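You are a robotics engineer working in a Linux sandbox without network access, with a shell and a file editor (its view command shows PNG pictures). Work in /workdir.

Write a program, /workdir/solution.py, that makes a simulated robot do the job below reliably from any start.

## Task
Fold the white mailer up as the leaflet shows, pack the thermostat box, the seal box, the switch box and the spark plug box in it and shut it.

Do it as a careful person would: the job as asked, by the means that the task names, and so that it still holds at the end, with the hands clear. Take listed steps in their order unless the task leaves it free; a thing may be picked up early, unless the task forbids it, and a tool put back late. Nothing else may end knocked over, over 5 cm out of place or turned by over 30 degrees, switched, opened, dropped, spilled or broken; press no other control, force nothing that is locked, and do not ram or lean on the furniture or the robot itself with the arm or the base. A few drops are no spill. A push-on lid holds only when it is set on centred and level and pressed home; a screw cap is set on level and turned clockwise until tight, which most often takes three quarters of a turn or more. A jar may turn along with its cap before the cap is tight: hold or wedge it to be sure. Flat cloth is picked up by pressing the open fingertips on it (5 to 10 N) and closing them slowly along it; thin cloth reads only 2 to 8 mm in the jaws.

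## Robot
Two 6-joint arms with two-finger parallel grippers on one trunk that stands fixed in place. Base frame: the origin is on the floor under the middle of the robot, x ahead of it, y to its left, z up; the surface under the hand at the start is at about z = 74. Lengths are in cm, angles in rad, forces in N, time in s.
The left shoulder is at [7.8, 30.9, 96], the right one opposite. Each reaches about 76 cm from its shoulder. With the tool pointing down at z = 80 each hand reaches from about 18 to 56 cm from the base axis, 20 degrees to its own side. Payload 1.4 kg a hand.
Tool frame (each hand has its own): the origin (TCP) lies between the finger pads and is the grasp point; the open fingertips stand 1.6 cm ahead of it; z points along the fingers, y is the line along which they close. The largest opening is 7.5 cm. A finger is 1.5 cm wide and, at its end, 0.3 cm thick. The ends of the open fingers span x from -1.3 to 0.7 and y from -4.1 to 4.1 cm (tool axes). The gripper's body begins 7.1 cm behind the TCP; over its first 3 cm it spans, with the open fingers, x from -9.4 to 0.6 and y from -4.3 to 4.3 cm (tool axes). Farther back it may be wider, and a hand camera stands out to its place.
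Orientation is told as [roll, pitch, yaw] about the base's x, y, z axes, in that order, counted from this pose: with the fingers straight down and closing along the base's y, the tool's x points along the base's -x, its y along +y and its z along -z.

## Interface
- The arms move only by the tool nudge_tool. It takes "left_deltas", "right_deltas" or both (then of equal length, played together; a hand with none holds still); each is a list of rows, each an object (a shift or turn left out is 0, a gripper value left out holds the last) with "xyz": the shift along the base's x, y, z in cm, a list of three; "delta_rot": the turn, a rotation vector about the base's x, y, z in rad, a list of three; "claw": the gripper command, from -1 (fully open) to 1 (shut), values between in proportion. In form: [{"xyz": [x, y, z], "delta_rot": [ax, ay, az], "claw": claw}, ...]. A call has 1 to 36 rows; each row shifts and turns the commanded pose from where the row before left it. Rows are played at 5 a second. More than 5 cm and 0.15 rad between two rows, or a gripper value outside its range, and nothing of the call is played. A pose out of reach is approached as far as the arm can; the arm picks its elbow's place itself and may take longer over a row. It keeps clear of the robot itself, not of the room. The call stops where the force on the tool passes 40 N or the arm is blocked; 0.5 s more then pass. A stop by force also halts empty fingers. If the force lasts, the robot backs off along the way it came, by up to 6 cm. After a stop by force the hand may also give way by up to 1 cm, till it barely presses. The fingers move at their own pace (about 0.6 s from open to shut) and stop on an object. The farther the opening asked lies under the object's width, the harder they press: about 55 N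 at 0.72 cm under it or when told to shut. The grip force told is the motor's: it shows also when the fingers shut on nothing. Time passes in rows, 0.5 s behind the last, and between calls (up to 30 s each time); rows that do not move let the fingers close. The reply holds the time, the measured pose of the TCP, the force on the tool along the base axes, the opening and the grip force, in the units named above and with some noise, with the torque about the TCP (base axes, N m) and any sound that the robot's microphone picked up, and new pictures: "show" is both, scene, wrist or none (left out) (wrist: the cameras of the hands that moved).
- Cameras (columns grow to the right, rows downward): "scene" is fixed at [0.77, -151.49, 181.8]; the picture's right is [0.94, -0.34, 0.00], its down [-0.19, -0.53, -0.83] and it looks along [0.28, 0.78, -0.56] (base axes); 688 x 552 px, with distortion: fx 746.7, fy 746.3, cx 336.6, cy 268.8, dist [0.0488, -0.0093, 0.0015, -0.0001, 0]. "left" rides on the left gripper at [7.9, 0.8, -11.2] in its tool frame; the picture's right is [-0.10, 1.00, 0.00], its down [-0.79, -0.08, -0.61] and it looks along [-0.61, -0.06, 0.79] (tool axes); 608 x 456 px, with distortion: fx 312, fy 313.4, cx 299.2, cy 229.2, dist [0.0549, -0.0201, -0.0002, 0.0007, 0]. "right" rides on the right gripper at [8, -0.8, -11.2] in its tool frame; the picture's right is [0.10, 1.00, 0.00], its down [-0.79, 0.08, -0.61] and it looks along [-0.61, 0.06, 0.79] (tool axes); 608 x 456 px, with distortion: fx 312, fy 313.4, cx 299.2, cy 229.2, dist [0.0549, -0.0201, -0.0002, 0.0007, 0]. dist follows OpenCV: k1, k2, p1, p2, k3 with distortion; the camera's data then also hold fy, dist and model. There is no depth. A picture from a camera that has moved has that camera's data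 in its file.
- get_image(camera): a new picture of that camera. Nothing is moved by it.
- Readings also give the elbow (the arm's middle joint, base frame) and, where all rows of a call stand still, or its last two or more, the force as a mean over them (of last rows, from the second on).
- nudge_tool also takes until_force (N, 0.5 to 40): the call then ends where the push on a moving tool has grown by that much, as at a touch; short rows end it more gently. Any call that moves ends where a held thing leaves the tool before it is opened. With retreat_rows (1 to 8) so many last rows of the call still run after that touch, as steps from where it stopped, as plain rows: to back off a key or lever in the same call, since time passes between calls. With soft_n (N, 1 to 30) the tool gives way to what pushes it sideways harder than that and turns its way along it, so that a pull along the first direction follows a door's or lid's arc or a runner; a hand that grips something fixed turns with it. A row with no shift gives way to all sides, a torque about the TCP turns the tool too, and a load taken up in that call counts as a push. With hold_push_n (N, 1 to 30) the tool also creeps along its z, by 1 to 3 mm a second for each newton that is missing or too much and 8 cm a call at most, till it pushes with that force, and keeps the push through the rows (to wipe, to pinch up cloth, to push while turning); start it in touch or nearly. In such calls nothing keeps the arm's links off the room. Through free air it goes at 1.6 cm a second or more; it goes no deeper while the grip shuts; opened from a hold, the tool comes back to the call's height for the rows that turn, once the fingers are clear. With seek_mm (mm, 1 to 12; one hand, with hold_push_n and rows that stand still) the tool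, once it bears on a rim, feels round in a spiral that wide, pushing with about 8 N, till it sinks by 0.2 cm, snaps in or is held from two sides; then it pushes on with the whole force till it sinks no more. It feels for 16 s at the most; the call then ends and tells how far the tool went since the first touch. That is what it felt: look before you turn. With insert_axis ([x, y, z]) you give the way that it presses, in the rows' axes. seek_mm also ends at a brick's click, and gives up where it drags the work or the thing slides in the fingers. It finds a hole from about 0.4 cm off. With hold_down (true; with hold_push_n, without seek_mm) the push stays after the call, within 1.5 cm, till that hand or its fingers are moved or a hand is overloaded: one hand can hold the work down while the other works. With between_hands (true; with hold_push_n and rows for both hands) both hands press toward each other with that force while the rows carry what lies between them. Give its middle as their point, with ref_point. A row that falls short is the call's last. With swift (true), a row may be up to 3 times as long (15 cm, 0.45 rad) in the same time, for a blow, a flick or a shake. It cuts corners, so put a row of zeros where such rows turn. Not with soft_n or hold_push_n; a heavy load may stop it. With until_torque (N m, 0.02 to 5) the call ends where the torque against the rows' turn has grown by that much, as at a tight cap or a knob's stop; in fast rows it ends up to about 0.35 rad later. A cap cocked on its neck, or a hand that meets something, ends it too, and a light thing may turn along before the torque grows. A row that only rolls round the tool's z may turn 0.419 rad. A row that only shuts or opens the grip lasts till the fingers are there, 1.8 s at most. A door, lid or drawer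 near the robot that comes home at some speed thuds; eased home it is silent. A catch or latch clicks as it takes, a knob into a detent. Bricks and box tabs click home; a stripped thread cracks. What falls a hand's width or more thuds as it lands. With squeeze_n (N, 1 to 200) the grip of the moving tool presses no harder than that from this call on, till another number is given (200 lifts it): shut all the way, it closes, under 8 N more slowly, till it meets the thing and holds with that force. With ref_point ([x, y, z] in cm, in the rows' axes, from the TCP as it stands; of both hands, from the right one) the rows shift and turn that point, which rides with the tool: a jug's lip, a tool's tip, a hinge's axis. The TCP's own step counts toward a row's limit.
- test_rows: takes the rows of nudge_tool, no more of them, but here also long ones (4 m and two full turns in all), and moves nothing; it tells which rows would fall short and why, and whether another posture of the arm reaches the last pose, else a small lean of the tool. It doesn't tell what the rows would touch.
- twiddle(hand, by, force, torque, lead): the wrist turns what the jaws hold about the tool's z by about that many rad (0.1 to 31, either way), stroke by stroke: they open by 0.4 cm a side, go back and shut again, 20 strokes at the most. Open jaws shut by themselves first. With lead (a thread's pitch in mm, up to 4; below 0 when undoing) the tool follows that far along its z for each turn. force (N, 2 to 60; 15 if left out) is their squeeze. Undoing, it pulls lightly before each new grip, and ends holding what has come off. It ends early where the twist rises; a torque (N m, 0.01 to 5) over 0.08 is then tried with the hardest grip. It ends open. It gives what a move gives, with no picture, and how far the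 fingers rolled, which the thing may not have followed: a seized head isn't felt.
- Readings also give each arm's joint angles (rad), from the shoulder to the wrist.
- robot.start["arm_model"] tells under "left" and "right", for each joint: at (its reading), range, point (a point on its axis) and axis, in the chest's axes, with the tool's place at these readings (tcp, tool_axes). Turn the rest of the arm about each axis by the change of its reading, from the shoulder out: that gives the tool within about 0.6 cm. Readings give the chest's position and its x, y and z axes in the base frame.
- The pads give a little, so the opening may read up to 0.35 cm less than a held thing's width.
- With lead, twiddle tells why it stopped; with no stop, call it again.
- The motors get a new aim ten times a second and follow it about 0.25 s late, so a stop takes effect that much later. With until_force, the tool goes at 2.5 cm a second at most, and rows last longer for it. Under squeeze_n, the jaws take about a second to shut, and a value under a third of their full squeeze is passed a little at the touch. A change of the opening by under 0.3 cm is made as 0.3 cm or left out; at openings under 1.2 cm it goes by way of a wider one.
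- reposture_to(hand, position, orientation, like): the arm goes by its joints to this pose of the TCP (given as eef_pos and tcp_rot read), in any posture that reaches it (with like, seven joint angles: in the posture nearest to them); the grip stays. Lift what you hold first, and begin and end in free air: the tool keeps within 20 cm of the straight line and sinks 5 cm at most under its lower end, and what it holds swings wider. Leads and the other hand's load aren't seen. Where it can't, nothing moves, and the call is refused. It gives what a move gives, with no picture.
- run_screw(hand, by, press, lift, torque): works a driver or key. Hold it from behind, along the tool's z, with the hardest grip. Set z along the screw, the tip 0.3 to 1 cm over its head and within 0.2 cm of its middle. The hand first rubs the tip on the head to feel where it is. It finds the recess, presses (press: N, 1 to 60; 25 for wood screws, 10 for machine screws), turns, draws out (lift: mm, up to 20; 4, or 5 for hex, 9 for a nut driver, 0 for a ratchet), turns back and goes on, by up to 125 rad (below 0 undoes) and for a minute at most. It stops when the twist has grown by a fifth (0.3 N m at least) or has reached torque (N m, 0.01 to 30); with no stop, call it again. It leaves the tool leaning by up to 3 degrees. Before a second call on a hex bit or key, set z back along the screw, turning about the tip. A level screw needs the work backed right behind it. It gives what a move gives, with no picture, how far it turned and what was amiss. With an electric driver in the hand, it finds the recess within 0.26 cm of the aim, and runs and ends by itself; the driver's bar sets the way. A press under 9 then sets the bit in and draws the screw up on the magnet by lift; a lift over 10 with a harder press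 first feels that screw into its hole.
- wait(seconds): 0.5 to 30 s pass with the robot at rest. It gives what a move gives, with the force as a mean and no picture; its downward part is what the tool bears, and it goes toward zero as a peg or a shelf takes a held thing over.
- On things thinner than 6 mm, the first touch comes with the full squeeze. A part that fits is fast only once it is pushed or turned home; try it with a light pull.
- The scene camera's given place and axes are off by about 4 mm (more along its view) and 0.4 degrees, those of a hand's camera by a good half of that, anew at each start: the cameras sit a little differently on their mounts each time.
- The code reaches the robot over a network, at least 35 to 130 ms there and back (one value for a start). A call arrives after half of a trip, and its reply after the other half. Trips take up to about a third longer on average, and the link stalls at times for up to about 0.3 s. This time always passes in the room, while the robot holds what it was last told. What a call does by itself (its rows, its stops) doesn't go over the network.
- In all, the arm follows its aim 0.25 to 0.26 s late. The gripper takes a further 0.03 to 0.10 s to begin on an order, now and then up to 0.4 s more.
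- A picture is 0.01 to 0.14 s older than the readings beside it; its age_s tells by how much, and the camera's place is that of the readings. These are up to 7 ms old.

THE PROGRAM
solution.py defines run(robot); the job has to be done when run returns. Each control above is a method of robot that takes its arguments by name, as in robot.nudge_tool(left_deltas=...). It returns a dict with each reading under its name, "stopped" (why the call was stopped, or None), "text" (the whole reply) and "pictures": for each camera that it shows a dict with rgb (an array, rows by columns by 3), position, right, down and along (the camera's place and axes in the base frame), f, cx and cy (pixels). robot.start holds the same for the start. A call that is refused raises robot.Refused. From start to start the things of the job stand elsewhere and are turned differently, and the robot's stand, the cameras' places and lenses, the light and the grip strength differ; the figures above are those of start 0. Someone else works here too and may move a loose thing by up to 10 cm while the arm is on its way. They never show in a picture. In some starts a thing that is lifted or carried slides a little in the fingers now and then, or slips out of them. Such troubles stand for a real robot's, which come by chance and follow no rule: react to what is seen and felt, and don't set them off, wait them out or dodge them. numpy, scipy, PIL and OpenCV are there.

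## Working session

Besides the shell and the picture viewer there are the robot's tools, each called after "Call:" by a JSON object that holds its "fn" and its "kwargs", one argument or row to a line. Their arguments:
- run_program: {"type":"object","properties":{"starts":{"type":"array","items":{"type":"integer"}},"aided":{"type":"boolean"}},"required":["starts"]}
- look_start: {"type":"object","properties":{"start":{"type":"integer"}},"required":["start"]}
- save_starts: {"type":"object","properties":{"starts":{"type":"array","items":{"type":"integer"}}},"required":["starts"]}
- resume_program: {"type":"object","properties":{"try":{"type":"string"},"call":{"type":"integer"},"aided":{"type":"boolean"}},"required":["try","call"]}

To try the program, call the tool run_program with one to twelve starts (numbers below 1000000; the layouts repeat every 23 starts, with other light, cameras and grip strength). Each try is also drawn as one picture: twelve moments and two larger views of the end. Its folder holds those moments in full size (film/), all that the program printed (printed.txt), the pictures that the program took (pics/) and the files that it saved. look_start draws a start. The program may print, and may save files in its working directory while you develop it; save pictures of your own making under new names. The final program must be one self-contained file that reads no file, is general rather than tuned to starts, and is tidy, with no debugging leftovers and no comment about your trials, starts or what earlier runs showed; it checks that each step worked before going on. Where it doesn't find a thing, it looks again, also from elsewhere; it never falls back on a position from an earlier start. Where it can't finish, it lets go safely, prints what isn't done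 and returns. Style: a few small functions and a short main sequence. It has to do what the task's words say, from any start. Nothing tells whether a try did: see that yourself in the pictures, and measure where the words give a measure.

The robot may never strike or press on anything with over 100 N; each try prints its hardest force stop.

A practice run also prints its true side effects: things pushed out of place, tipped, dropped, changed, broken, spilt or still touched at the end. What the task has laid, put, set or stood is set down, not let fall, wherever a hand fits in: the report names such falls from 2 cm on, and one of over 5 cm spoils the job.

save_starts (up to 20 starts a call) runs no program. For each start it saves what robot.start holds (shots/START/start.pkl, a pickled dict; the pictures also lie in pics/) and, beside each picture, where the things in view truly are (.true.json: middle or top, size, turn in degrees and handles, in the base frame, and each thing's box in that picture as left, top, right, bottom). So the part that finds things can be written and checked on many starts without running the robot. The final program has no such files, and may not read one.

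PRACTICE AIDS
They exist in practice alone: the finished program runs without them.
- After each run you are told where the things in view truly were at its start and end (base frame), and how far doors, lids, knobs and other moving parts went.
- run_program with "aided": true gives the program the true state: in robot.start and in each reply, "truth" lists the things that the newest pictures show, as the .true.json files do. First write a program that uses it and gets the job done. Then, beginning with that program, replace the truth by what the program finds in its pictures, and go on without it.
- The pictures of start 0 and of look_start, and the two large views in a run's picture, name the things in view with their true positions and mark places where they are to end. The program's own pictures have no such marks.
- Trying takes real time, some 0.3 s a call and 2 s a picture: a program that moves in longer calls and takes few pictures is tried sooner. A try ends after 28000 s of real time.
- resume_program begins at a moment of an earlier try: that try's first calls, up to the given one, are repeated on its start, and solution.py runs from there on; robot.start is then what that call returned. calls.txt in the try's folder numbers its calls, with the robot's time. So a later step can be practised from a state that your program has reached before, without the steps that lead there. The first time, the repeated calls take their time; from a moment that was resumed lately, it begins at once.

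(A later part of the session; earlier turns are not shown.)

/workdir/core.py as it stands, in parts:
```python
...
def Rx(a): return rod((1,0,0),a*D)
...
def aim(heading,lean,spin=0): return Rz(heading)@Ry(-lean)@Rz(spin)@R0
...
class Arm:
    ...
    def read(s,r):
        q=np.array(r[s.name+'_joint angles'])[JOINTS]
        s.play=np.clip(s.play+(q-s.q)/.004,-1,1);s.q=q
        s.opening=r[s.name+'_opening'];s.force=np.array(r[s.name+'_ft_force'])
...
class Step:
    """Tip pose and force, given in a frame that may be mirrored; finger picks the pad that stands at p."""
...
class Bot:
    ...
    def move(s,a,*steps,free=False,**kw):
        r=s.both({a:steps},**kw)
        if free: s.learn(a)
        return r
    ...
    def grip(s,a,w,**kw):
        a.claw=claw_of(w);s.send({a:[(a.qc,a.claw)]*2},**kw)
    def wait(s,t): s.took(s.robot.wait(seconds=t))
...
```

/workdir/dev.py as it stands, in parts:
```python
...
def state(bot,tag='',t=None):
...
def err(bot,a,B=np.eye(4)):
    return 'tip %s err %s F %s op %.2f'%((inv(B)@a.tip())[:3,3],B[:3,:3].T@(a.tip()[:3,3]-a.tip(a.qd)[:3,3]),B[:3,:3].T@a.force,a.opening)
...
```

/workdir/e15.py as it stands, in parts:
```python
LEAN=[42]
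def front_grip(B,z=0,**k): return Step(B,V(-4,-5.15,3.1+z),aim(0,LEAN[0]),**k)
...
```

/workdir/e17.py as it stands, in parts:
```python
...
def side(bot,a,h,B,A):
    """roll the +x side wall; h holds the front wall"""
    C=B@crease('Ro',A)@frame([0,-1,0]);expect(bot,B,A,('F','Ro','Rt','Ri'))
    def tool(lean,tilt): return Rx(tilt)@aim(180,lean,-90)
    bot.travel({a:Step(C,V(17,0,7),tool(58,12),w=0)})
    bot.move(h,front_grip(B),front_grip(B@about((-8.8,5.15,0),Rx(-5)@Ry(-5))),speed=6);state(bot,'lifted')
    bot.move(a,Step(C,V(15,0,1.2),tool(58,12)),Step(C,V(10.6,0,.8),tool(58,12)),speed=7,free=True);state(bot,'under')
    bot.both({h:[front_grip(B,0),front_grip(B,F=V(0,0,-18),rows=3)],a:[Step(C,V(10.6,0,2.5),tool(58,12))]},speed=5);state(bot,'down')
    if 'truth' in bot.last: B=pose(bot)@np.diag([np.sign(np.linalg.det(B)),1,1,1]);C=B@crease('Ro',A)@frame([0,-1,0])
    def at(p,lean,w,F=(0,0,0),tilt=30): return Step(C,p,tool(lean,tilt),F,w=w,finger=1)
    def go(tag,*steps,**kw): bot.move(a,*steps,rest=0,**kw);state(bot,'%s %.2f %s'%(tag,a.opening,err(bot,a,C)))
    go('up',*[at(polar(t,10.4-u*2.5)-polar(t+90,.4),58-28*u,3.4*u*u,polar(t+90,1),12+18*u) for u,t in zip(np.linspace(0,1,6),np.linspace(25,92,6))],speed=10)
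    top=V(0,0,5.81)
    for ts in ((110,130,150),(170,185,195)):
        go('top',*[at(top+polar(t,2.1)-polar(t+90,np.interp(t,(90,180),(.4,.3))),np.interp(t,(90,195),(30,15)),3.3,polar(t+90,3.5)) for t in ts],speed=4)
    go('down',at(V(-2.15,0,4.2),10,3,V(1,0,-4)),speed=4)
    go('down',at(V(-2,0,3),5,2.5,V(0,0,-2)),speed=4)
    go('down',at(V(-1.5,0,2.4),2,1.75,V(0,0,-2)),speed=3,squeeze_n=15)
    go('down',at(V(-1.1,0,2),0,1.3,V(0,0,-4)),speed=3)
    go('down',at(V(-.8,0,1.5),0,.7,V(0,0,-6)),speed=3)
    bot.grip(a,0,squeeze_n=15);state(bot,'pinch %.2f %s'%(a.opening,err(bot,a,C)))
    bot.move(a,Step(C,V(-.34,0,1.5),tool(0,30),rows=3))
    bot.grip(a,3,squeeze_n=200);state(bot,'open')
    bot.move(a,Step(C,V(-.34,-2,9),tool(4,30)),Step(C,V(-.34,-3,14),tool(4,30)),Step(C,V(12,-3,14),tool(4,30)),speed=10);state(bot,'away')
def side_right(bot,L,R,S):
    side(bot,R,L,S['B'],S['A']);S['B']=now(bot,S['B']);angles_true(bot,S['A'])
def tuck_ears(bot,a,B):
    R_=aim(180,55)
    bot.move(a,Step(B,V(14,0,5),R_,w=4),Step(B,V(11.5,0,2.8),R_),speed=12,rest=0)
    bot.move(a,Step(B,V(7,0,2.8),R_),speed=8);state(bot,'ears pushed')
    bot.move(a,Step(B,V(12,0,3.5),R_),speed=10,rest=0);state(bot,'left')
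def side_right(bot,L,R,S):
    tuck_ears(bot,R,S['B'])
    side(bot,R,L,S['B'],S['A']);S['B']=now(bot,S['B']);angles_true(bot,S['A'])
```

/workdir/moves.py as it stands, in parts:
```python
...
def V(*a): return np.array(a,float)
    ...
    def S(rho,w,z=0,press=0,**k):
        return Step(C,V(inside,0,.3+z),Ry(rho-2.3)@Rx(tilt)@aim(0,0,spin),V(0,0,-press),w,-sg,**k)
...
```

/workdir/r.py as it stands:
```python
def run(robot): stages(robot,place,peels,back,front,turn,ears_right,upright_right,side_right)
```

View /workdir/runs/039_start9/film.png

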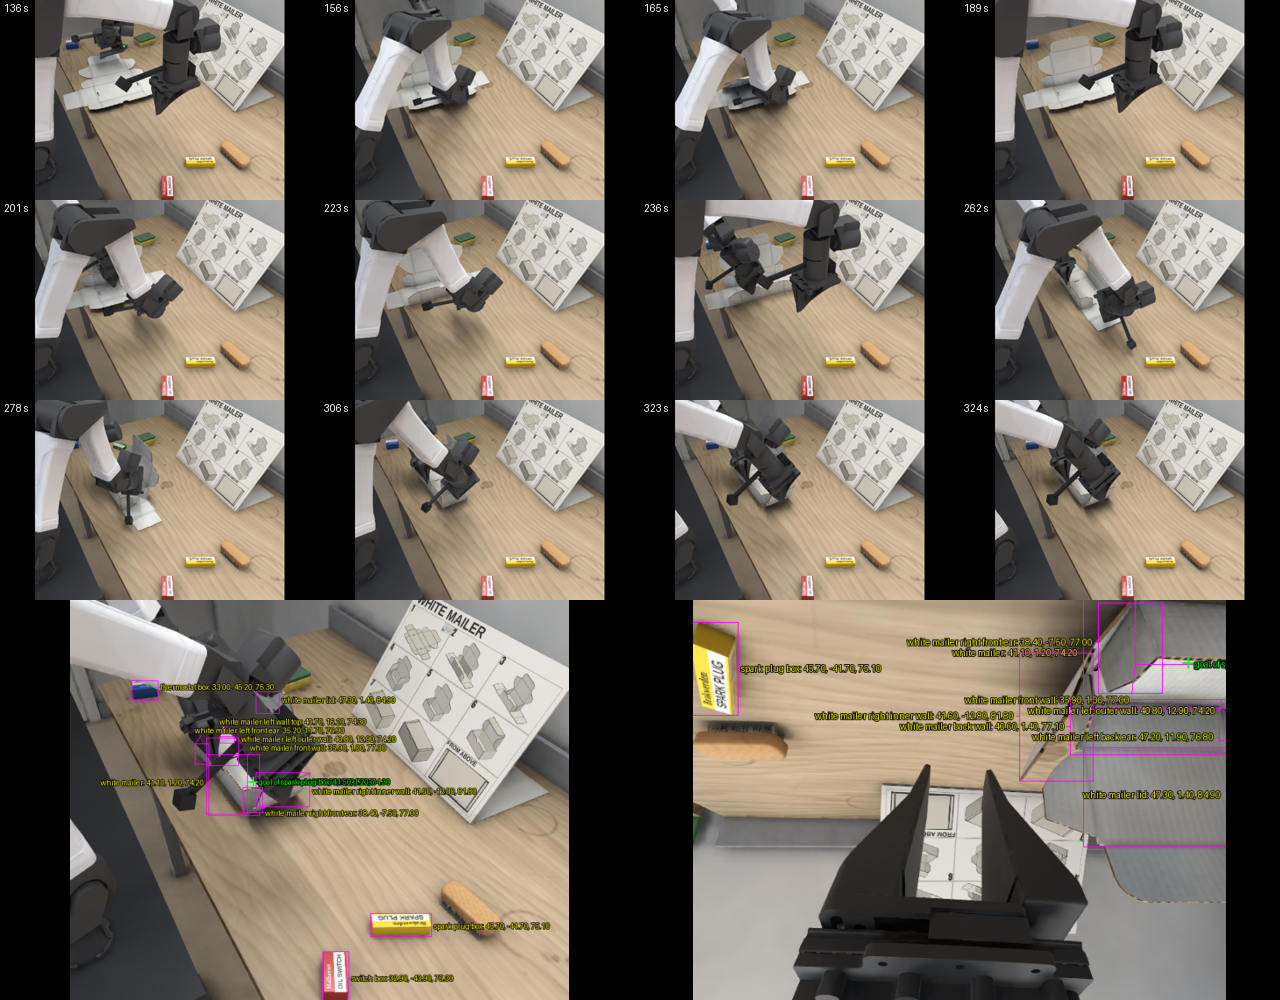

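```bash
cd /workdir && sed -i 's/^LEAN=\[42\]/LEAN=[28]/' e15.py && sed -i 's/Step(B,V(7,0,2.8),R_)/Step(B,V(7.6,0,2.8),R_)/' e17.py && CK=runs/038_start9/ck_upright_right.pkl ./mk moves.py e14.py e15.py e16.py e17.py r.py
```

```text
call 153
time 33.0 calls 19
```

Call:
{"fn": "resume_program", "kwargs": {
  "try": "038_start9",
  "call": 153,
  "aided": true
}}

```text
start 9: the program ran to its end; ended at 322 s after 20 calls; force stops 0; side effects: parcel front is still touched; picture: runs/040_start9/film.png
truly, at the start (base frame, cm): white mailer middle [39.4, -4.5, 74.1], turned -91.0 degrees; thermostat box middle [35.1, 28.5, 75.3], turned 165.0 degrees; white mailer inside top [39.8, -4.5, 74.3], turned -91.0 degrees; seal box middle [52.8, 32.2, 74.9], turned -61.0 degrees; switch box middle [40.7, -30.8, 75.3], turned 60.0 degrees; spark plug box middle [45.7, -41.7, 75.1], turned 151.0 degrees; white mailer right front ear middle [31.3, -15.0, 74.1], turned to -0.0 degrees (shut 90.0, open 0.0); white mailer front wall middle [31.4, -4.3, 74.1], turned to 0.0 degrees (shut 90.0, open 0.0); white mailer right outer wall middle [39.2, -16.2, 74.1], turned to -0.0 degrees (shut 90.0, open 0.0); white mailer right wall top middle [39.1, -19.4, 74.1], turned to -0.0 degrees (shut 90.0, open 0.0); white mailer right inner wall middle [39.0, -22.6, 74.1], turned to -0.0 degrees (shut 90.0, open 0.0); white mailer right back ear middle [47.1, -15.4, 74.1], turned to 0.0 degrees (shut 90.0, open 0.0); white mailer back wall middle [47.5, -4.7, 74.1], turned to -0.0 degrees (shut 90.0, open 0.0); white mailer left front ear middle [31.8, 6.5, 74.1], turned to -0.0 degrees (shut 90.0, open 0.0); white mailer left outer wall middle [39.7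, 7.3, 74.1], turned to -0.0 degrees (shut 90.0, open 0.0); white mailer left wall top middle [39.8, 10.5, 74.1], turned to -0.0 degrees (shut 90.0, open 0.0)
truly, at the end (base frame, cm): white mailer middle [40.5, -0.1, 74.2], turned -90.0 degrees; thermostat box middle [33.0, 45.2, 75.3], turned 165.0 degrees; white mailer inside top [40.9, -0.1, 74.3], turned -90.0 degrees; switch box middle [32.9, -43.9, 75.3], turned 60.0 degrees; spark plug box middle [45.7, -41.7, 75.1], turned 151.0 degrees; white mailer front wall middle [35.3, -0.1, 77.0], turned to 89.4 degrees (shut 90.0, open 0.0); white mailer left front ear middle [35.1, 10.6, 76.9], turned to -6.3 degrees (shut 90.0, open 0.0); white mailer left outer wall middle [40.5, 11.7, 74.2], turned to 0.8 degrees (shut 90.0, open 0.0); white mailer back wall middle [45.9, -0.1, 77.1], turned to 85.7 degrees (shut 90.0, open 0.0); white mailer left back ear middle [46.9, 10.4, 76.8], turned to -28.5 degrees (shut 90.0, open 0.0); white mailer lid middle [46.4, -0.1, 84.9], turned to 1.0 degrees (shut 90.0, open 0.0); white mailer right front ear middle [37.6, -8.7, 76.9], turned to 87.6 degrees (shut 90.0, open 0.0); white mailer left lid wing middle [46.4, 9.7, 85.0], turned to 0.1 degrees (shut 90.0, open 0.0); white mailer right wall top middle [40.5, -12.5, 79.0], turned to 56.7 degrees (shut 90.0, open 0.0); white mailer right inner wall middle [40.5, -10.1, 81.0], turned to 34.4 degrees (shut 90.0, open 0.0); white mailer left inner wall middle [40.5, 18.0, 74.3], turned to -0.0 degrees (shut 90.0, open 0.0)
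truly, parts that move: white mailer right front ear turns from 90 (shut) to 0 (open) degrees: -0 at the start, -0 to 116.9 on the way, 87.6 at the end; white mailer front wall turns from 90 (shut) to 0 (open) degrees: 0 at the start, 0 to 89.5 on the way, 89.4 at the end; white mailer right outer wall turns from 90 (shut) to 0 (open) degrees: -0 at the start, -0 to 90.4 on the way, 88.8 at the end; white mailer right wall top turns from 90 (shut) to 0 (open) degrees: -0 at the start, -0 to 99.1 on the way, 56.7 at the end; white mailer right inner wall turns from 90 (shut) to 0 (open) degrees: -0 at the start, -0 to 62.5 on the way, 34.4 at the end; white mailer right back ear turns from 90 (shut) to 0 (open) degrees: 0 at the start, 0 to 114.1 on the way, 89.3 at the end; white mailer back wall turns from 90 (shut) to 0 (open) degrees: -0 at the start, -0 to 91.7 on the way, 85.7 at the end; white mailer left front ear turns from 90 (shut) to 0 (open) degrees: -0 at the start, -6.3 to -0 on the way, -6.3 at the end
```

```bash
cd /workdir && ./v1 side_right | grep -v " goal "
```

```text
# side_right
ears pushed [40.3, -0.2] yaw -90.0 B=87 F=89 Lfe=-6 Rbe=114 Rfe=117 Rw=1
left Rbe=83 Rfe=88 
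lifted [40.6, 0.0, 75.3] yaw -90.0 tilt 7 Lbe=-29 Lid=1 Lo=3 
under 
down [40.5, -0.1] yaw -90.0 Ri=6 Ro=11 Rt=6
up 3.37 tip [1.19 0.2 7.53] err [-0.39 -0.16 0.37] F [1.6 3.2 -0.4] op 3.37 Rbe=90 Rfe=90 Ri=6 Ro=90 Rt=8 
top 3.37 tip [-0.2 0.22 6.61] err [-0.07 -0.11 -0.07] F [4.4 -3.1 4.2] op 3.37 Ri=10 Rt=56 
top 3.38 tip [-0.67 0.13 5.14] err [-0.15 -0.09 -0.04] F [1.4 -2.4 5.4] op 3.38 Ri=11 Rt=99 
down 3.10 tip [-1.14 0.15 3.95] err [-0.47 0.02 -0.03] F [0.4 -1. 3.8] op 3.10 Ri=36 Rt=99 
down 2.18 tip [-1.01 0.12 3.07] err [-0.26 0.07 0.16] F [3.1 -1.7 3.6] op 2.18 Ri=59 Rt=99 
down 2.00 tip [-0.9 0.13 2.93] err [-0.27 0.11 0.56] F [4.1 -3.1 7.6] op 2.00 Ri=62 Rt=98 
down 2.02 tip [-0.92 0.14 2.91] err [-0.47 0.13 0.91] F [4.4 -4.5 12.4] op 2.02 Ri=62 Rt=98 
down 2.02 tip [-0.85 0.08 2.84] err [-0.4 0.08 1.34] F [3.5 -4.4 17.8] op 2.02 Lo=1 Ri=62 Rt=98 
pinch 2.02 tip [-0.87 0.07 2.78] err [-0.43 0.08 1.28] F [3.5 -3.7 17.] op 2.02 Ri=62 Rt=98 
open Ri=56 Rt=97 
away Rfe=88 Rt=57
look B=86 F=89 Lbe=-28 Lfe=-6 Lid=1 Rfe=88 Rt=57
CHECKPOINT side_right 173
```

```bash
cd /workdir && python3 - <<'EOF'
s=open('e17.py').read()
i=s.index("    go('down',at(V(-2.15,0,4.2)");j=s.index("    bot.grip(a,3,squeeze_n=200);state(bot,'open')")
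s=s[:i]+"""    go('down',at(V(-2.6,0,4),10,3.3,V(1,0,-3)),speed=4)
    go('down',at(V(-2.8,0,2.4),3,3.3,V(1,0,-1)),speed=4)
    go('down',at(V(-3,0,1.1),0,3.3,V(0,0,0)),speed=4)
    go('close',at(V(-2.3,0,1.1),0,2.5),speed=2,squeeze_n=35)
    go('close',at(V(-1.6,0,1.1),0,1.7),speed=2)
    go('close',at(V(-.8,0,1.1),0,.8),speed=2)
    bot.grip(a,0,squeeze_n=35);state(bot,'pinch %.2f %s'%(a.opening,err(bot,a,C)))
    bot.grip(a,0,squeeze_n=6);state(bot,'light %.2f %s'%(a.opening,err(bot,a,C)))
    for x,P in ((-.34,10),(-.34,18),(-.34,0)):
        bot.move(a,Step(C,V(x,0,1.1),tool(0,30),V(0,0,-P),rows=3));state(bot,'press %.2f %s'%(a.opening,err(bot,a,C)))
"""+s[j:]
open('e17.py','w').write(s)
EOF
CK=runs/038_start9/ck_upright_right.pkl ./mk moves.py e14.py e15.py e16.py e17.py r.py
```

```text
call 153
time 37.99999999999999 calls 23
```

Call:
{"fn": "resume_program", "kwargs": {
  "try": "038_start9",
  "call": 153,
  "aided": true
}}

```text
start 9: the program ran to its end; ended at 329 s after 25 calls; force stops 0; side effects: parcel front is still touched; picture: runs/041_start9/film.png
truly, at the start (base frame, cm): white mailer middle [39.4, -4.5, 74.1], turned -91.0 degrees; thermostat box middle [35.1, 28.5, 75.3], turned 165.0 degrees; white mailer inside top [39.8, -4.5, 74.3], turned -91.0 degrees; seal box middle [52.8, 32.2, 74.9], turned -61.0 degrees; switch box middle [40.7, -30.8, 75.3], turned 60.0 degrees; spark plug box middle [45.7, -41.7, 75.1], turned 151.0 degrees; white mailer right front ear middle [31.3, -15.0, 74.1], turned to -0.0 degrees (shut 90.0, open 0.0); white mailer front wall middle [31.4, -4.3, 74.1], turned to 0.0 degrees (shut 90.0, open 0.0); white mailer right outer wall middle [39.2, -16.2, 74.1], turned to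 -0.0 degrees (shut 90.0, open 0.0); white mailer right wall top middle [39.1, -19.4, 74.1], turned to -0.0 degrees (shut 90.0, open 0.0); white mailer right inner wall middle [39.0, -22.6, 74.1], turned to -0.0 degrees (shut 90.0, open 0.0); white mailer right back ear middle [47.1, -15.4, 74.1], turned to 0.0 degrees (shut 90.0, open 0.0); white mailer back wall middle [47.5, -4.7, 74.1], turned to -0.0 degrees (shut 90.0, open 0.0); white mailer left front ear middle [31.8, 6.5, 74.1], turned to -0.0 degrees (shut 90.0, open 0.0); white mailer left outer wall middle [39.7, 7.3, 74.1], turned to -0.0 degrees (shut 90.0, open 0.0); white mailer left wall top middle [39.8, 10.5, 74.1], turned to -0.0 degrees (shut 90.0, open 0.0)
truly, at the end (base frame, cm): white mailer middle [40.5, -0.1, 74.2], turned -90.0 degrees; thermostat box middle [33.0, 45.2, 75.3], turned 165.0 degrees; white mailer inside top [40.9, -0.1, 74.3], turned -90.0 degrees; switch box middle [32.9, -43.9, 75.3], turned 60.0 degrees; spark plug box middle [45.7, -41.7, 75.1], turned 151.0 degrees; white mailer front wall middle [35.3, -0.1, 77.0], turned to 89.5 degrees (shut 90.0, open 0.0); white mailer left front ear middle [35.1, 10.6, 76.9], turned to -6.3 degrees (shut 90.0, open 0.0); white mailer left outer wall middle [40.5, 11.6, 74.2], turned to 0.8 degrees (shut 90.0, open 0.0); white mailer back wall middle [45.9, -0.1, 77.1], turned to 85.7 degrees (shut 90.0, open 0.0); white mailer left wall top middle [40.5, 14.9, 74.2], turned to 0.1 degrees (shut 90.0, open 0.0); white mailer left back ear middle [46.9, 10.4, 76.8], turned to -28.5 degrees (shut 90.0, open 0.0); white mailer lid middle [46.4, -0.1, 84.9], turned to 1.0 degrees (shut 90.0, open 0.0); white mailer right front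 ear middle [37.6, -8.7, 77.0], turned to 87.6 degrees (shut 90.0, open 0.0); white mailer left lid wing middle [46.4, 9.7, 84.9], turned to 0.1 degrees (shut 90.0, open 0.0); white mailer right wall top middle [40.5, -12.4, 79.1], turned to 54.7 degrees (shut 90.0, open 0.0); white mailer left inner wall middle [40.5, 18.0, 74.3], turned to -0.0 degrees (shut 90.0, open 0.0)
truly, parts that move: white mailer right front ear turns from 90 (shut) to 0 (open) degrees: -0 at the start, -0 to 116.9 on the way, 87.6 at the end; white mailer front wall turns from 90 (shut) to 0 (open) degrees: 0 at the start, 0 to 89.6 on the way, 89.5 at the end; white mailer right outer wall turns from 90 (shut) to 0 (open) degrees: -0 at the start, -0 to 90.4 on the way, 88.8 at the end; white mailer right wall top turns from 90 (shut) to 0 (open) degrees: -0 at the start, -0 to 98.9 on the way, 54.7 at the end; white mailer right inner wall turns from 90 (shut) to 0 (open) degrees: -0 at the start, -0 to 110.7 on the way, 95.1 at the end; white mailer right back ear turns from 90 (shut) to 0 (open) degrees: 0 at the start, 0 to 113.7 on the way, 89.3 at the end; white mailer back wall turns from 90 (shut) to 0 (open) degrees: -0 at the start, -0 to 91.7 on the way, 85.7 at the end; white mailer left front ear turns from 90 (shut) to 0 (open) degrees: -0 at the start, -6.3 to -0 on the way, -6.3 at the end
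```

```bash
cd /workdir && ./v1 side_right | grep -v " goal " | tail -n +7
```

```text
up 3.37 tip [1.17 0.25 7.62] err [-0.41 -0.1 0.46] F [1.1 2.6 0.] op 3.37 B=86 Rbe=90 Rfe=90 Ri=6 Ro=90 Rt=8 
top 3.37 tip [-0.14 0.27 6.52] err [-0.01 -0.06 -0.15] F [4.5 -2.2 3.4] op 3.37 Ri=10 Rt=56 
top 3.38 tip [-0.58 0.21 5.18] err [-0.07 -0. -0.01] F [0.4 -2.7 5.] op 3.38 Ri=11 Rt=98 
down 3.38 tip [-1.22 0.11 3.69] err [-0.25 -0.03 -0.07] F [0.9 -1.4 3.4] op 3.38 Ri=35 Rt=99 
down 3.40 tip [-1.4 0.24 2.57] err [-0.25 0.19 0.24] F [1. -2.3 3.] op 3.40 Ri=48 Rt=99 
down 3.04 tip [-1.46 0.3 1.39] err [-0.11 0.3 0.3] F [4.2 -2.1 3.7] op 3.04 Ri=57 Rt=99 
close 2.61 tip [-1.19 0.31 1.38] err [-0.03 0.37 0.27] F [-1.1 0.7 2.7] op 2.61 Ri=68 Rt=94 
 >> ['stopped in row 2 (right hand): the held thing left the tool; the commanded pose is now the measured one']
 forces [-0.8 0.2 5.] [-0.2 -0.1 1.8]
close 1.67 tip [-0.7 0.35 1.38] err [0.06 0.4 0.31] F [-1.6 1.4 -0.4] op 1.67 Ri=98 Rt=74 
close 0.92 tip [-0.39 0.39 1.38] err [0.01 0.39 0.28] F [-2.1 1.5 -0.3] op 0.92 Ri=110 Rt=70 
pinch 0.86 tip [-0.38 0.36 1.37] err [0.02 0.36 0.27] F [-1.3 0.7 0.2] op 0.86 Ri=110 Rt=70 
light 0.86 tip [-0.38 0.36 1.37] err [0.02 0.36 0.27] F [-0.9 1.4 0.8] op 0.86 Ri=110 Rt=70 
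press 0.86 tip [-0.37 0.23 1.28] err [-0.03 0.23 0.18] F [-1.7 1.8 6.1] op 0.86 Ri=111 Rt=69 
press 0.86 tip [-0.27 0.04 1.15] err [0.07 0.04 0.05] F [-1.4 0.4 15.1] op 0.86 Ri=111 Rt=69 
press 0.86 tip [-0.37 0.35 1.36] err [-0.01 0.37 0.27] F [-1.2 -0.8 -0.6] op 0.86 Ri=111 Rt=69 
open Ri=95 Rt=71 
away Rfe=88 Rt=55
look B=86 F=90 Lbe=-28 Lfe=-6 Lid=1 Rfe=88 Rt=55
CHECKPOINT side_right 178
```

```bash
cd /workdir && python3 - <<'EOF'
s=open('e17.py').read()
i=s.index("    bot.grip(a,0,squeeze_n=6)");j=s.index("def side_right",i)
s=s[:i]+"    return C\n"+s[j:]
s+='''
def side_right(bot,L,R,S):
    tuck_ears(bot,R,S['B'])
    S['C']=side(bot,R,L,S['B'],S['A'])
def seat(bot,L,R,S):
    a=R;C=S['C'];T=Rx(30)@aim(180,0,-90)
    def tell(t): state(bot,'%s g %.0f %s'%(t,bot.last[a.name+'_grip_force'],err(bot,a,C)))
    tell('start')
    for N in (8,4):
        bot.grip(a,1.5);tell('loose')
        bot.move(a,Step(C,V(-.34,0,2.2),T),rest=0);tell('up')
        bot.grip(a,0,squeeze_n=N);bot.wait(1);tell('light')
        for P in (10,18,24,0):
            bot.move(a,Step(C,V(-.34,0,2),T,V(0,0,-P),rows=3));tell('press')
    bot.grip(a,3,squeeze_n=200);tell('open')
'''
open('e17.py','w').write(s)
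EOF
echo "def run(robot): stages(robot,place,peels,back,front,turn,ears_right,upright_right,side_right,seat)" > r.py
CK=runs/038_start9/ck_upright_right.pkl ./mk moves.py e14.py e15.py e16.py e17.py r.py
```

```text
call 153
time 47.999999999999986 calls 32
```

Call:
{"fn": "resume_program", "kwargs": {
  "try": "038_start9",
  "call": 153,
  "aided": true
}}

```text
start 9: the program ran to its end; ended at 342 s after 35 calls; force stops 0; side effects: parcel front is still touched; picture: runs/042_start9/film.png
truly, at the start (base frame, cm): white mailer middle [39.4, -4.5, 74.1], turned -91.0 degrees; thermostat box middle [35.1, 28.5, 75.3], turned 165.0 degrees; white mailer inside top [39.8, -4.5, 74.3], turned -91.0 degrees; seal box middle [52.8, 32.2, 74.9], turned -61.0 degrees; switch box middle [40.7, -30.8, 75.3], turned 60.0 degrees; spark plug box middle [45.7, -41.7, 75.1], turned 151.0 degrees; white mailer right front ear middle [31.3, -15.0, 74.1], turned to -0.0 degrees (shut 90.0, open 0.0); white mailer front wall middle [31.4, -4.3, 74.1], turned to 0.0 degrees (shut 90.0, open 0.0); white mailer right outer wall middle [39.2, -16.2, 74.1], turned to -0.0 degrees (shut 90.0, open 0.0); white mailer right wall top middle [39.1, -19.4, 74.1], turned to -0.0 degrees (shut 90.0, open 0.0); white mailer right inner wall middle [39.0, -22.6, 74.1], turned to -0.0 degrees (shut 90.0, open 0.0); white mailer right back ear middle [47.1, -15.4, 74.1], turned to 0.0 degrees (shut 90.0, open 0.0); white mailer back wall middle [47.5, -4.7, 74.1], turned to -0.0 degrees (shut 90.0, open 0.0); white mailer left front ear middle [31.8, 6.5, 74.1], turned to -0.0 degrees (shut 90.0, open 0.0); white mailer left outer wall middle [39.7, 7.3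, 74.1], turned to -0.0 degrees (shut 90.0, open 0.0); white mailer left wall top middle [39.8, 10.5, 74.1], turned to -0.0 degrees (shut 90.0, open 0.0)
truly, at the end (base frame, cm): white mailer middle [40.4, -0.2, 74.2], turned -90.0 degrees; thermostat box middle [33.0, 45.2, 75.3], turned 165.0 degrees; white mailer inside top [40.8, -0.2, 74.3], turned -90.0 degrees; switch box middle [32.9, -43.9, 75.3], turned 60.0 degrees; spark plug box middle [45.7, -41.7, 75.1], turned 151.0 degrees; white mailer right front ear middle [37.4, -8.7, 76.9], turned to 89.4 degrees (shut 90.0, open 0.0); white mailer right outer wall middle [40.4, -9.0, 77.1], turned to 89.6 degrees (shut 90.0, open 0.0); white mailer right inner wall middle [40.4, -8.3, 77.2], turned to 97.2 degrees (shut 90.0, open 0.0); white mailer right wall top middle [40.4, -8.7, 80.0], turned to 82.0 degrees (shut 90.0, open 0.0); white mailer right back ear middle [43.3, -8.7, 77.0], turned to 89.4 degrees (shut 90.0, open 0.0); white mailer front wall middle [35.3, -0.2, 77.0], turned to 89.5 degrees (shut 90.0, open 0.0); white mailer left front ear middle [35.1, 10.6, 76.9], turned to -6.3 degrees (shut 90.0, open 0.0); white mailer left outer wall middle [40.5, 11.6, 74.2], turned to 0.9 degrees (shut 90.0, open 0.0); white mailer back wall middle [45.7, -0.2, 77.1], turned to 88.6 degrees (shut 90.0, open 0.0); white mailer right lid wing middle [45.6, -10.0, 85.0], turned to 1.3 degrees (shut 90.0, open 0.0); white mailer left back ear middle [46.8, 10.2, 76.9], turned to -28.5 degrees (shut 90.0, open 0.0)
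truly, parts that move: white mailer right front ear turns from 90 (shut) to 0 (open) degrees: -0 at the start, -0 to 116.7 on the way, 89.4 at the end; white mailer front wall turns from 90 (shut) to 0 (open) degrees: 0 at the start, 0 to 89.5 on the way, 89.5 at the end; white mailer right outer wall turns from 90 (shut) to 0 (open) degrees: -0 at the start, -0 to 90.4 on the way, 89.6 at the end; white mailer right wall top turns from 90 (shut) to 0 (open) degrees: -0 at the start, -0 to 99.3 on the way, 82 at the end; white mailer right inner wall turns from 90 (shut) to 0 (open) degrees: -0 at the start, -0 to 110.6 on the way, 97.2 at the end; white mailer right back ear turns from 90 (shut) to 0 (open) degrees: 0 at the start, 0 to 113.4 on the way, 89.4 at the end; white mailer back wall turns from 90 (shut) to 0 (open) degrees: -0 at the start, -0 to 91.7 on the way, 88.6 at the end; white mailer left front ear turns from 90 (shut) to 0 (open) degrees: -0 at the start, -6.3 to -0 on the way, -6.3 at the end
```

```bash
cd /workdir && ./v1 side_right | grep -v " goal " | tail -n +16
```

```text
close 1.66 tip [-0.65 0.35 1.5] err [0.11 0.4 0.43] F [-0.3 0.5 1.6] op 1.66 Ri=98 Rt=74 
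close 0.92 tip [-0.36 0.36 1.52] err [0.04 0.36 0.42] F [-2. 1.3 0.5] op 0.92 Ri=110 Rt=70 
pinch 0.86 tip [-0.37 0.36 1.52] err [0.03 0.36 0.42] F [-1.8 1.1 -0.3] op 0.86 Ri=111 Rt=70 
CHECKPOINT side_right 171
# seat
start g 32 tip [-0.37 0.36 1.52] err [0.03 0.36 0.42] F [-1.8 1.1 -0.3] op 0.86 Ri=111 Rt=70 
loose g 0 tip [-0.54 0.31 1.49] err [-0.14 0.31 0.39] F [-1. 1.4 0.] op 1.46 Ri=106 Rt=70 
up g 0 tip [-0.51 0.26 2.32] err [-0.14 0.22 0.1] F [0.2 -0.4 -2.5] op 1.46 Ri=106 Rt=70 
light g 11 tip [-0.33 -0.02 2.25] err [0.03 -0.05 0.04] F [-0.4 -1.3 -0.6] op 0.92 Ri=110 Rt=70 
 >> ['heard: click']
press g 10 tip [-0.34 -0.16 1.79] err [-0.01 -0.14 -0.25] F [1.6 -1.9 12.1] op 0.94 B=88 Ri=100 Rt=80 
press g 10 tip [-0.2 -0.5 0.74] err [0.14 -0.5 -1.26] F [-0.8 1.4 12.2] op 0.94 Ri=99 Rt=82 
press g 10 tip [-0.08 -0.76 0.22] err [0.27 -0.77 -1.79] F [-0.9 2. 16.] op 0.92 Ri=99 Rt=82 
press g 9 tip [-0.4 -0.21 0.6] err [-0.1 -0.18 -1.34] F [-0.7 0.5 -0.1] op 0.92 Ri=99 Rt=82 
loose g 0 tip [-0.25 -0.18 0.63] err [0.11 -0.14 -1.31] F [-0.1 0.5 -1.] op 1.51 Ri=98 Rt=81 
up g 0 tip [-0.38 0.02 1.32] err [-0.03 0. -0.87] F [0. 0.5 -2.1] op 1.51 Ri=98 Rt=81 
light g 6 tip [-0.36 -0.02 1.47] err [-0.02 -0.03 -0.72] F [-1.5 0.7 -1.] op 0.94 Ri=98 Rt=82 
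press g 6 tip [-0.33 -0.2 1.25] err [-0. -0.22 -0.78] F [-0.9 0.2 8.3] op 0.95 Ri=98 Rt=82 
press g 6 tip [-0.17 -0.77 0.35] err [0.15 -0.77 -1.68] F [-1.6 2.5 14.] op 0.94 [40.4, -0.2] yaw -90.0 Ri=98 Rt=82 
press g 5 tip [0.03 -1.06 0.14] err [0.38 -1.07 -1.86] F [0.1 1.8 18.1] op 0.94 Ri=98 Rt=82 
press g 5 tip [-0.29 -0.49 0.54] err [0.04 -0.41 -1.4] F [-0.2 0.9 -0.9] op 0.94 Ri=98 Rt=82 
open g 0 tip [-0.07 -0.45 0.59] err [0.29 -0.4 -1.35] F [-1.2 0.8 -0.9] op 3.02 Ri=97 Rt=82 
CHECKPOINT seat 188
```

```bash
cd /workdir && cat mock.py | head -70; cat shape.py | head -40
```

```text
import sys,importlib.util
from shape import *
class Mock:
    class Refused(Exception): pass
    def __init__(s,start=9,every=3):
        s.start=pickle.load(open(f'shots/{start}/start.pkl','rb'));s.arms={n:Arm(s.start,n) for n in ('left','right')}
        for a in s.arms.values(): a.qc=a.at.copy();a.opening=7.5
        s.t=0;s.n=0;s.ideal={};s.every=every
    def restore(s,bot):
        for a in (bot.L,bot.R):
            b=s.arms[a.name];b.__dict__.update({k:v.copy() for k,v in a.__dict__.items() if k in('at','pt','ax','home','q','cmd')});b.qc=b.ik(a.cmd@frame(TIP),a.q)[0];b.opening=a.opening
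    def reply(s):
        r=dict(stopped=None,text='',clock=s.t,pictures={})
        for n,a in s.arms.items():
            q=np.zeros(7);q[JOINTS]=a.q;r[n+'_joint angles']=list(q);r[n+'_opening']=a.opening;r[n+'_ft_force']=[0,0,0];r[n+'_grip_force']=0
        return r
    def to(s,a,T):
        a.cmd=T;a.qc,ok=a.ik(T@frame(TIP),a.qc)
        if not ok: print('   MOCK unreachable',a.name,T[:3,3],a.qc)
        a.q=np.clip(a.q,a.qc-a.dead[1],a.qc-a.dead[0])
        if s.ideal.get(a.name): a.q=s.ideal[a.name].pop(0)
    def check(s,worst):
        P={n:arm_pieces(a,a.qc,a.opening) for n,a in s.arms.items()}
        for a in s.arms.values(): a.qn=a.q
        d=dist(P['left'],P['right'],3)
        if d[1]:
            m=d[0]-(2 if 'm4' in d else 1.2 if 'm5' in d else 0)
            if m<worst.get('arms',(.8,))[0]: worst['arms']=(round(float(m),1),)+d[1:]
        if getattr(s,'mailer',None):
            for n,a in s.arms.items():
                H=arm_pieces(a,a.ik(a.cmd@frame(TIP),a.qc)[0] if 0 else a.qn,a.opening)
                for pn,pv in s.mailer.items():
                    d=dist(H,{pn:pv},.5)
                    if d[1] and d[0]<worst.get(n[0]+' '+pn,(9,))[0]: worst[n[0]+' '+pn]=(round(float(d[0]),1),d[1])
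        for n,a in s.arms.items():
            del P[n]['upper'];d=dist(P[n],BODY,1.2)
            if d[1] and d[0]<worst.get(n+' body',(9,))[0]: worst[n+' body']=(round(float(d[0]),1),d[1])
            z,k=min((v[:,2].min()-74,k) for k,v in arm_pieces(a,a.q,a.opening).items() if k[:2] not in('f0','f1'))
            if a.tip()[2,3]>73.6 and z<worst.get(n+' table',(.4,))[0]: worst[n+' table']=(round(float(z),1),k)
    def where(s):
        f=sys._getframe();o=[]
        while f:
            if f.f_code.co_filename.endswith('solution.py') and f.f_code.co_name not in('send','move','travel','both','play','f','run','stages','follow'): o.append('%s:%d'%(f.f_code.co_name,f.f_lineno))
            f=f.f_back
        return o
    def reposture_to(s,hand,position,orientation,like=None):
        a=s.arms[hand];s.to(a,frame(position,rpy2R(orientation)));a.q=a.qc.copy();s.t+=1;w={};s.check(w)
        if w: print('   MOCK jump',s.where(),w)
        return s.reply()
    def nudge_tool(s,left_deltas=None,right_deltas=None,**kw):
        w={};n=len(left_deltas or right_deltas);s.n+=1
        for k in range(n):
            for a,rows in ((s.arms['left'],left_deltas),(s.arms['right'],right_deltas)):
                if rows:
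                    r=rows[k];s.to(a,frame(a.cmd[:3,3]+r.get('xyz',0),expR(r.get('delta_rot',np.zeros(3)))@a.cmd[:3,:3]))
                    if 'claw' in r: a.opening=(1-r['claw'])*3.75
            if (n-1-k)%s.every==0: s.check(w)
        s.t+=n*.2+.6
        if w: print('   MOCK',s.where(),w)
        return s.reply()
    def wait(s,seconds): s.t+=seconds;return s.reply()
    def get_image(s,camera): return {'pictures':{camera:None}}
if __name__=='__main__':
    sp=importlib.util.spec_from_file_location('solution','solution.py');m=importlib.util.module_from_spec(sp);sp.loader.exec_module(m)
    r=Mock(int(sys.argv[1]) if len(sys.argv)>1 else 9);m.run(r);print('time',r.t,'calls',r.n)
from core import *
from scipy.spatial import ConvexHull, cKDTree
import itertools
def box(x,y,z): return np.array(list(itertools.product(x,y,z)),float)
def cyl(a,b,r,n=12):
    a,b=np.array(a,float),np.array(b,float);d=(b-a)/np.linalg.norm(b-a);u=np.cross(d,[.3,.5,.81]);u/=np.linalg.norm(u);v=np.cross(d,u)
    return np.array([p+r*(np.cos(t)*u+np.sin(t)*v) for p in (a,b) for t in np.arange(n)*2*np.pi/n])
def finger():
    lv=[(1.6,-.4,.3,.3),(0,-2,.62,.45),(-1.2,-3.2,.9,.5),(-3.2,-5.6,1.5,.6),(-4.6,-9.4,1.9,1.2),(-6.4,-9.4,2.3,1.4)]
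    S=[np.array([(.7,0,z),(.7,t,z),(max(x,-2.2),t,z),(x,t2,z),(x,0,z)]) for z,x,t,t2 in lv]
    return [np.vstack([a,b]) for a,b in zip(S,S[1:])]
def hand_pieces(opening,name='right'):
    P={}
    for sg in (1,-1):
        for i,f in enumerate(finger()): P['f%d%+d'%(i,sg)]=(f+[0,opening/2,0])*[1,sg,1]
    P['rack']=box((-6,.6),(-opening/2-2,opening/2+2),(-7.2,-6.3))
    P['rail']=box((-9.4,.6),(-4.3,4.3),(-8.5,-7.1))
    P['motor']=cyl((-4.4,0,-8.5),(-4.4,0,-19),2.9)
    P['blk']=box((-9.4,-7.2),(-1.2,1.2),(-10.5,-8.5))
    y=-.8 if name=='right' else .8
    P['cam']=box((-1,1),(-1,1),(-1,1))@Ry(-38).T+[8.6,y,-12]
    P['stalk']=cyl((-2,0,-12),(8,y,-12),.45,4)
    return P
def arm_pieces(a,q,opening):
    T,P,A=a.chain(q);out={k:tf(T,v) for k,v in hand_pieces(opening,a.name).items()}
    w=T[:3,3]+T[:3,:3]@[-4.4,0,-16.65]     # wrist centre
    d5=P[4]-w;d5/=np.linalg.norm(d5)
    out['m5']=cyl(w+d5*3,w+d5*8.5,2.9)
    up=P[3]-w;up/=np.linalg.norm(up)
    out['m4']=cyl(P[3]-A[3]*3.3,P[3]+A[3]*3.3,3.1)
    out['l4']=cyl(P[3],w+d5*5+up*2,2.2)
    out['fore']=cyl(P[3],P[2]+np.cross(A[2],P[2]-P[3])/np.linalg.norm(P[2]-P[3])*6,2.6)
    out['elbow']=cyl(P[2]-A[2]*4.5,P[2]+A[2]*4.5,4)
    out['upper']=cyl(P[1],P[2],3)
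    return out
def gjk(A,B):
    v=A[0]-B[0];S=v[None]
    for it in range(40):
        w=A[np.argmin(A@v)]-B[np.argmax(B@v)]
        if v@v-v@w<1e-3*np.sqrt(v@v)+1e-9: break
```

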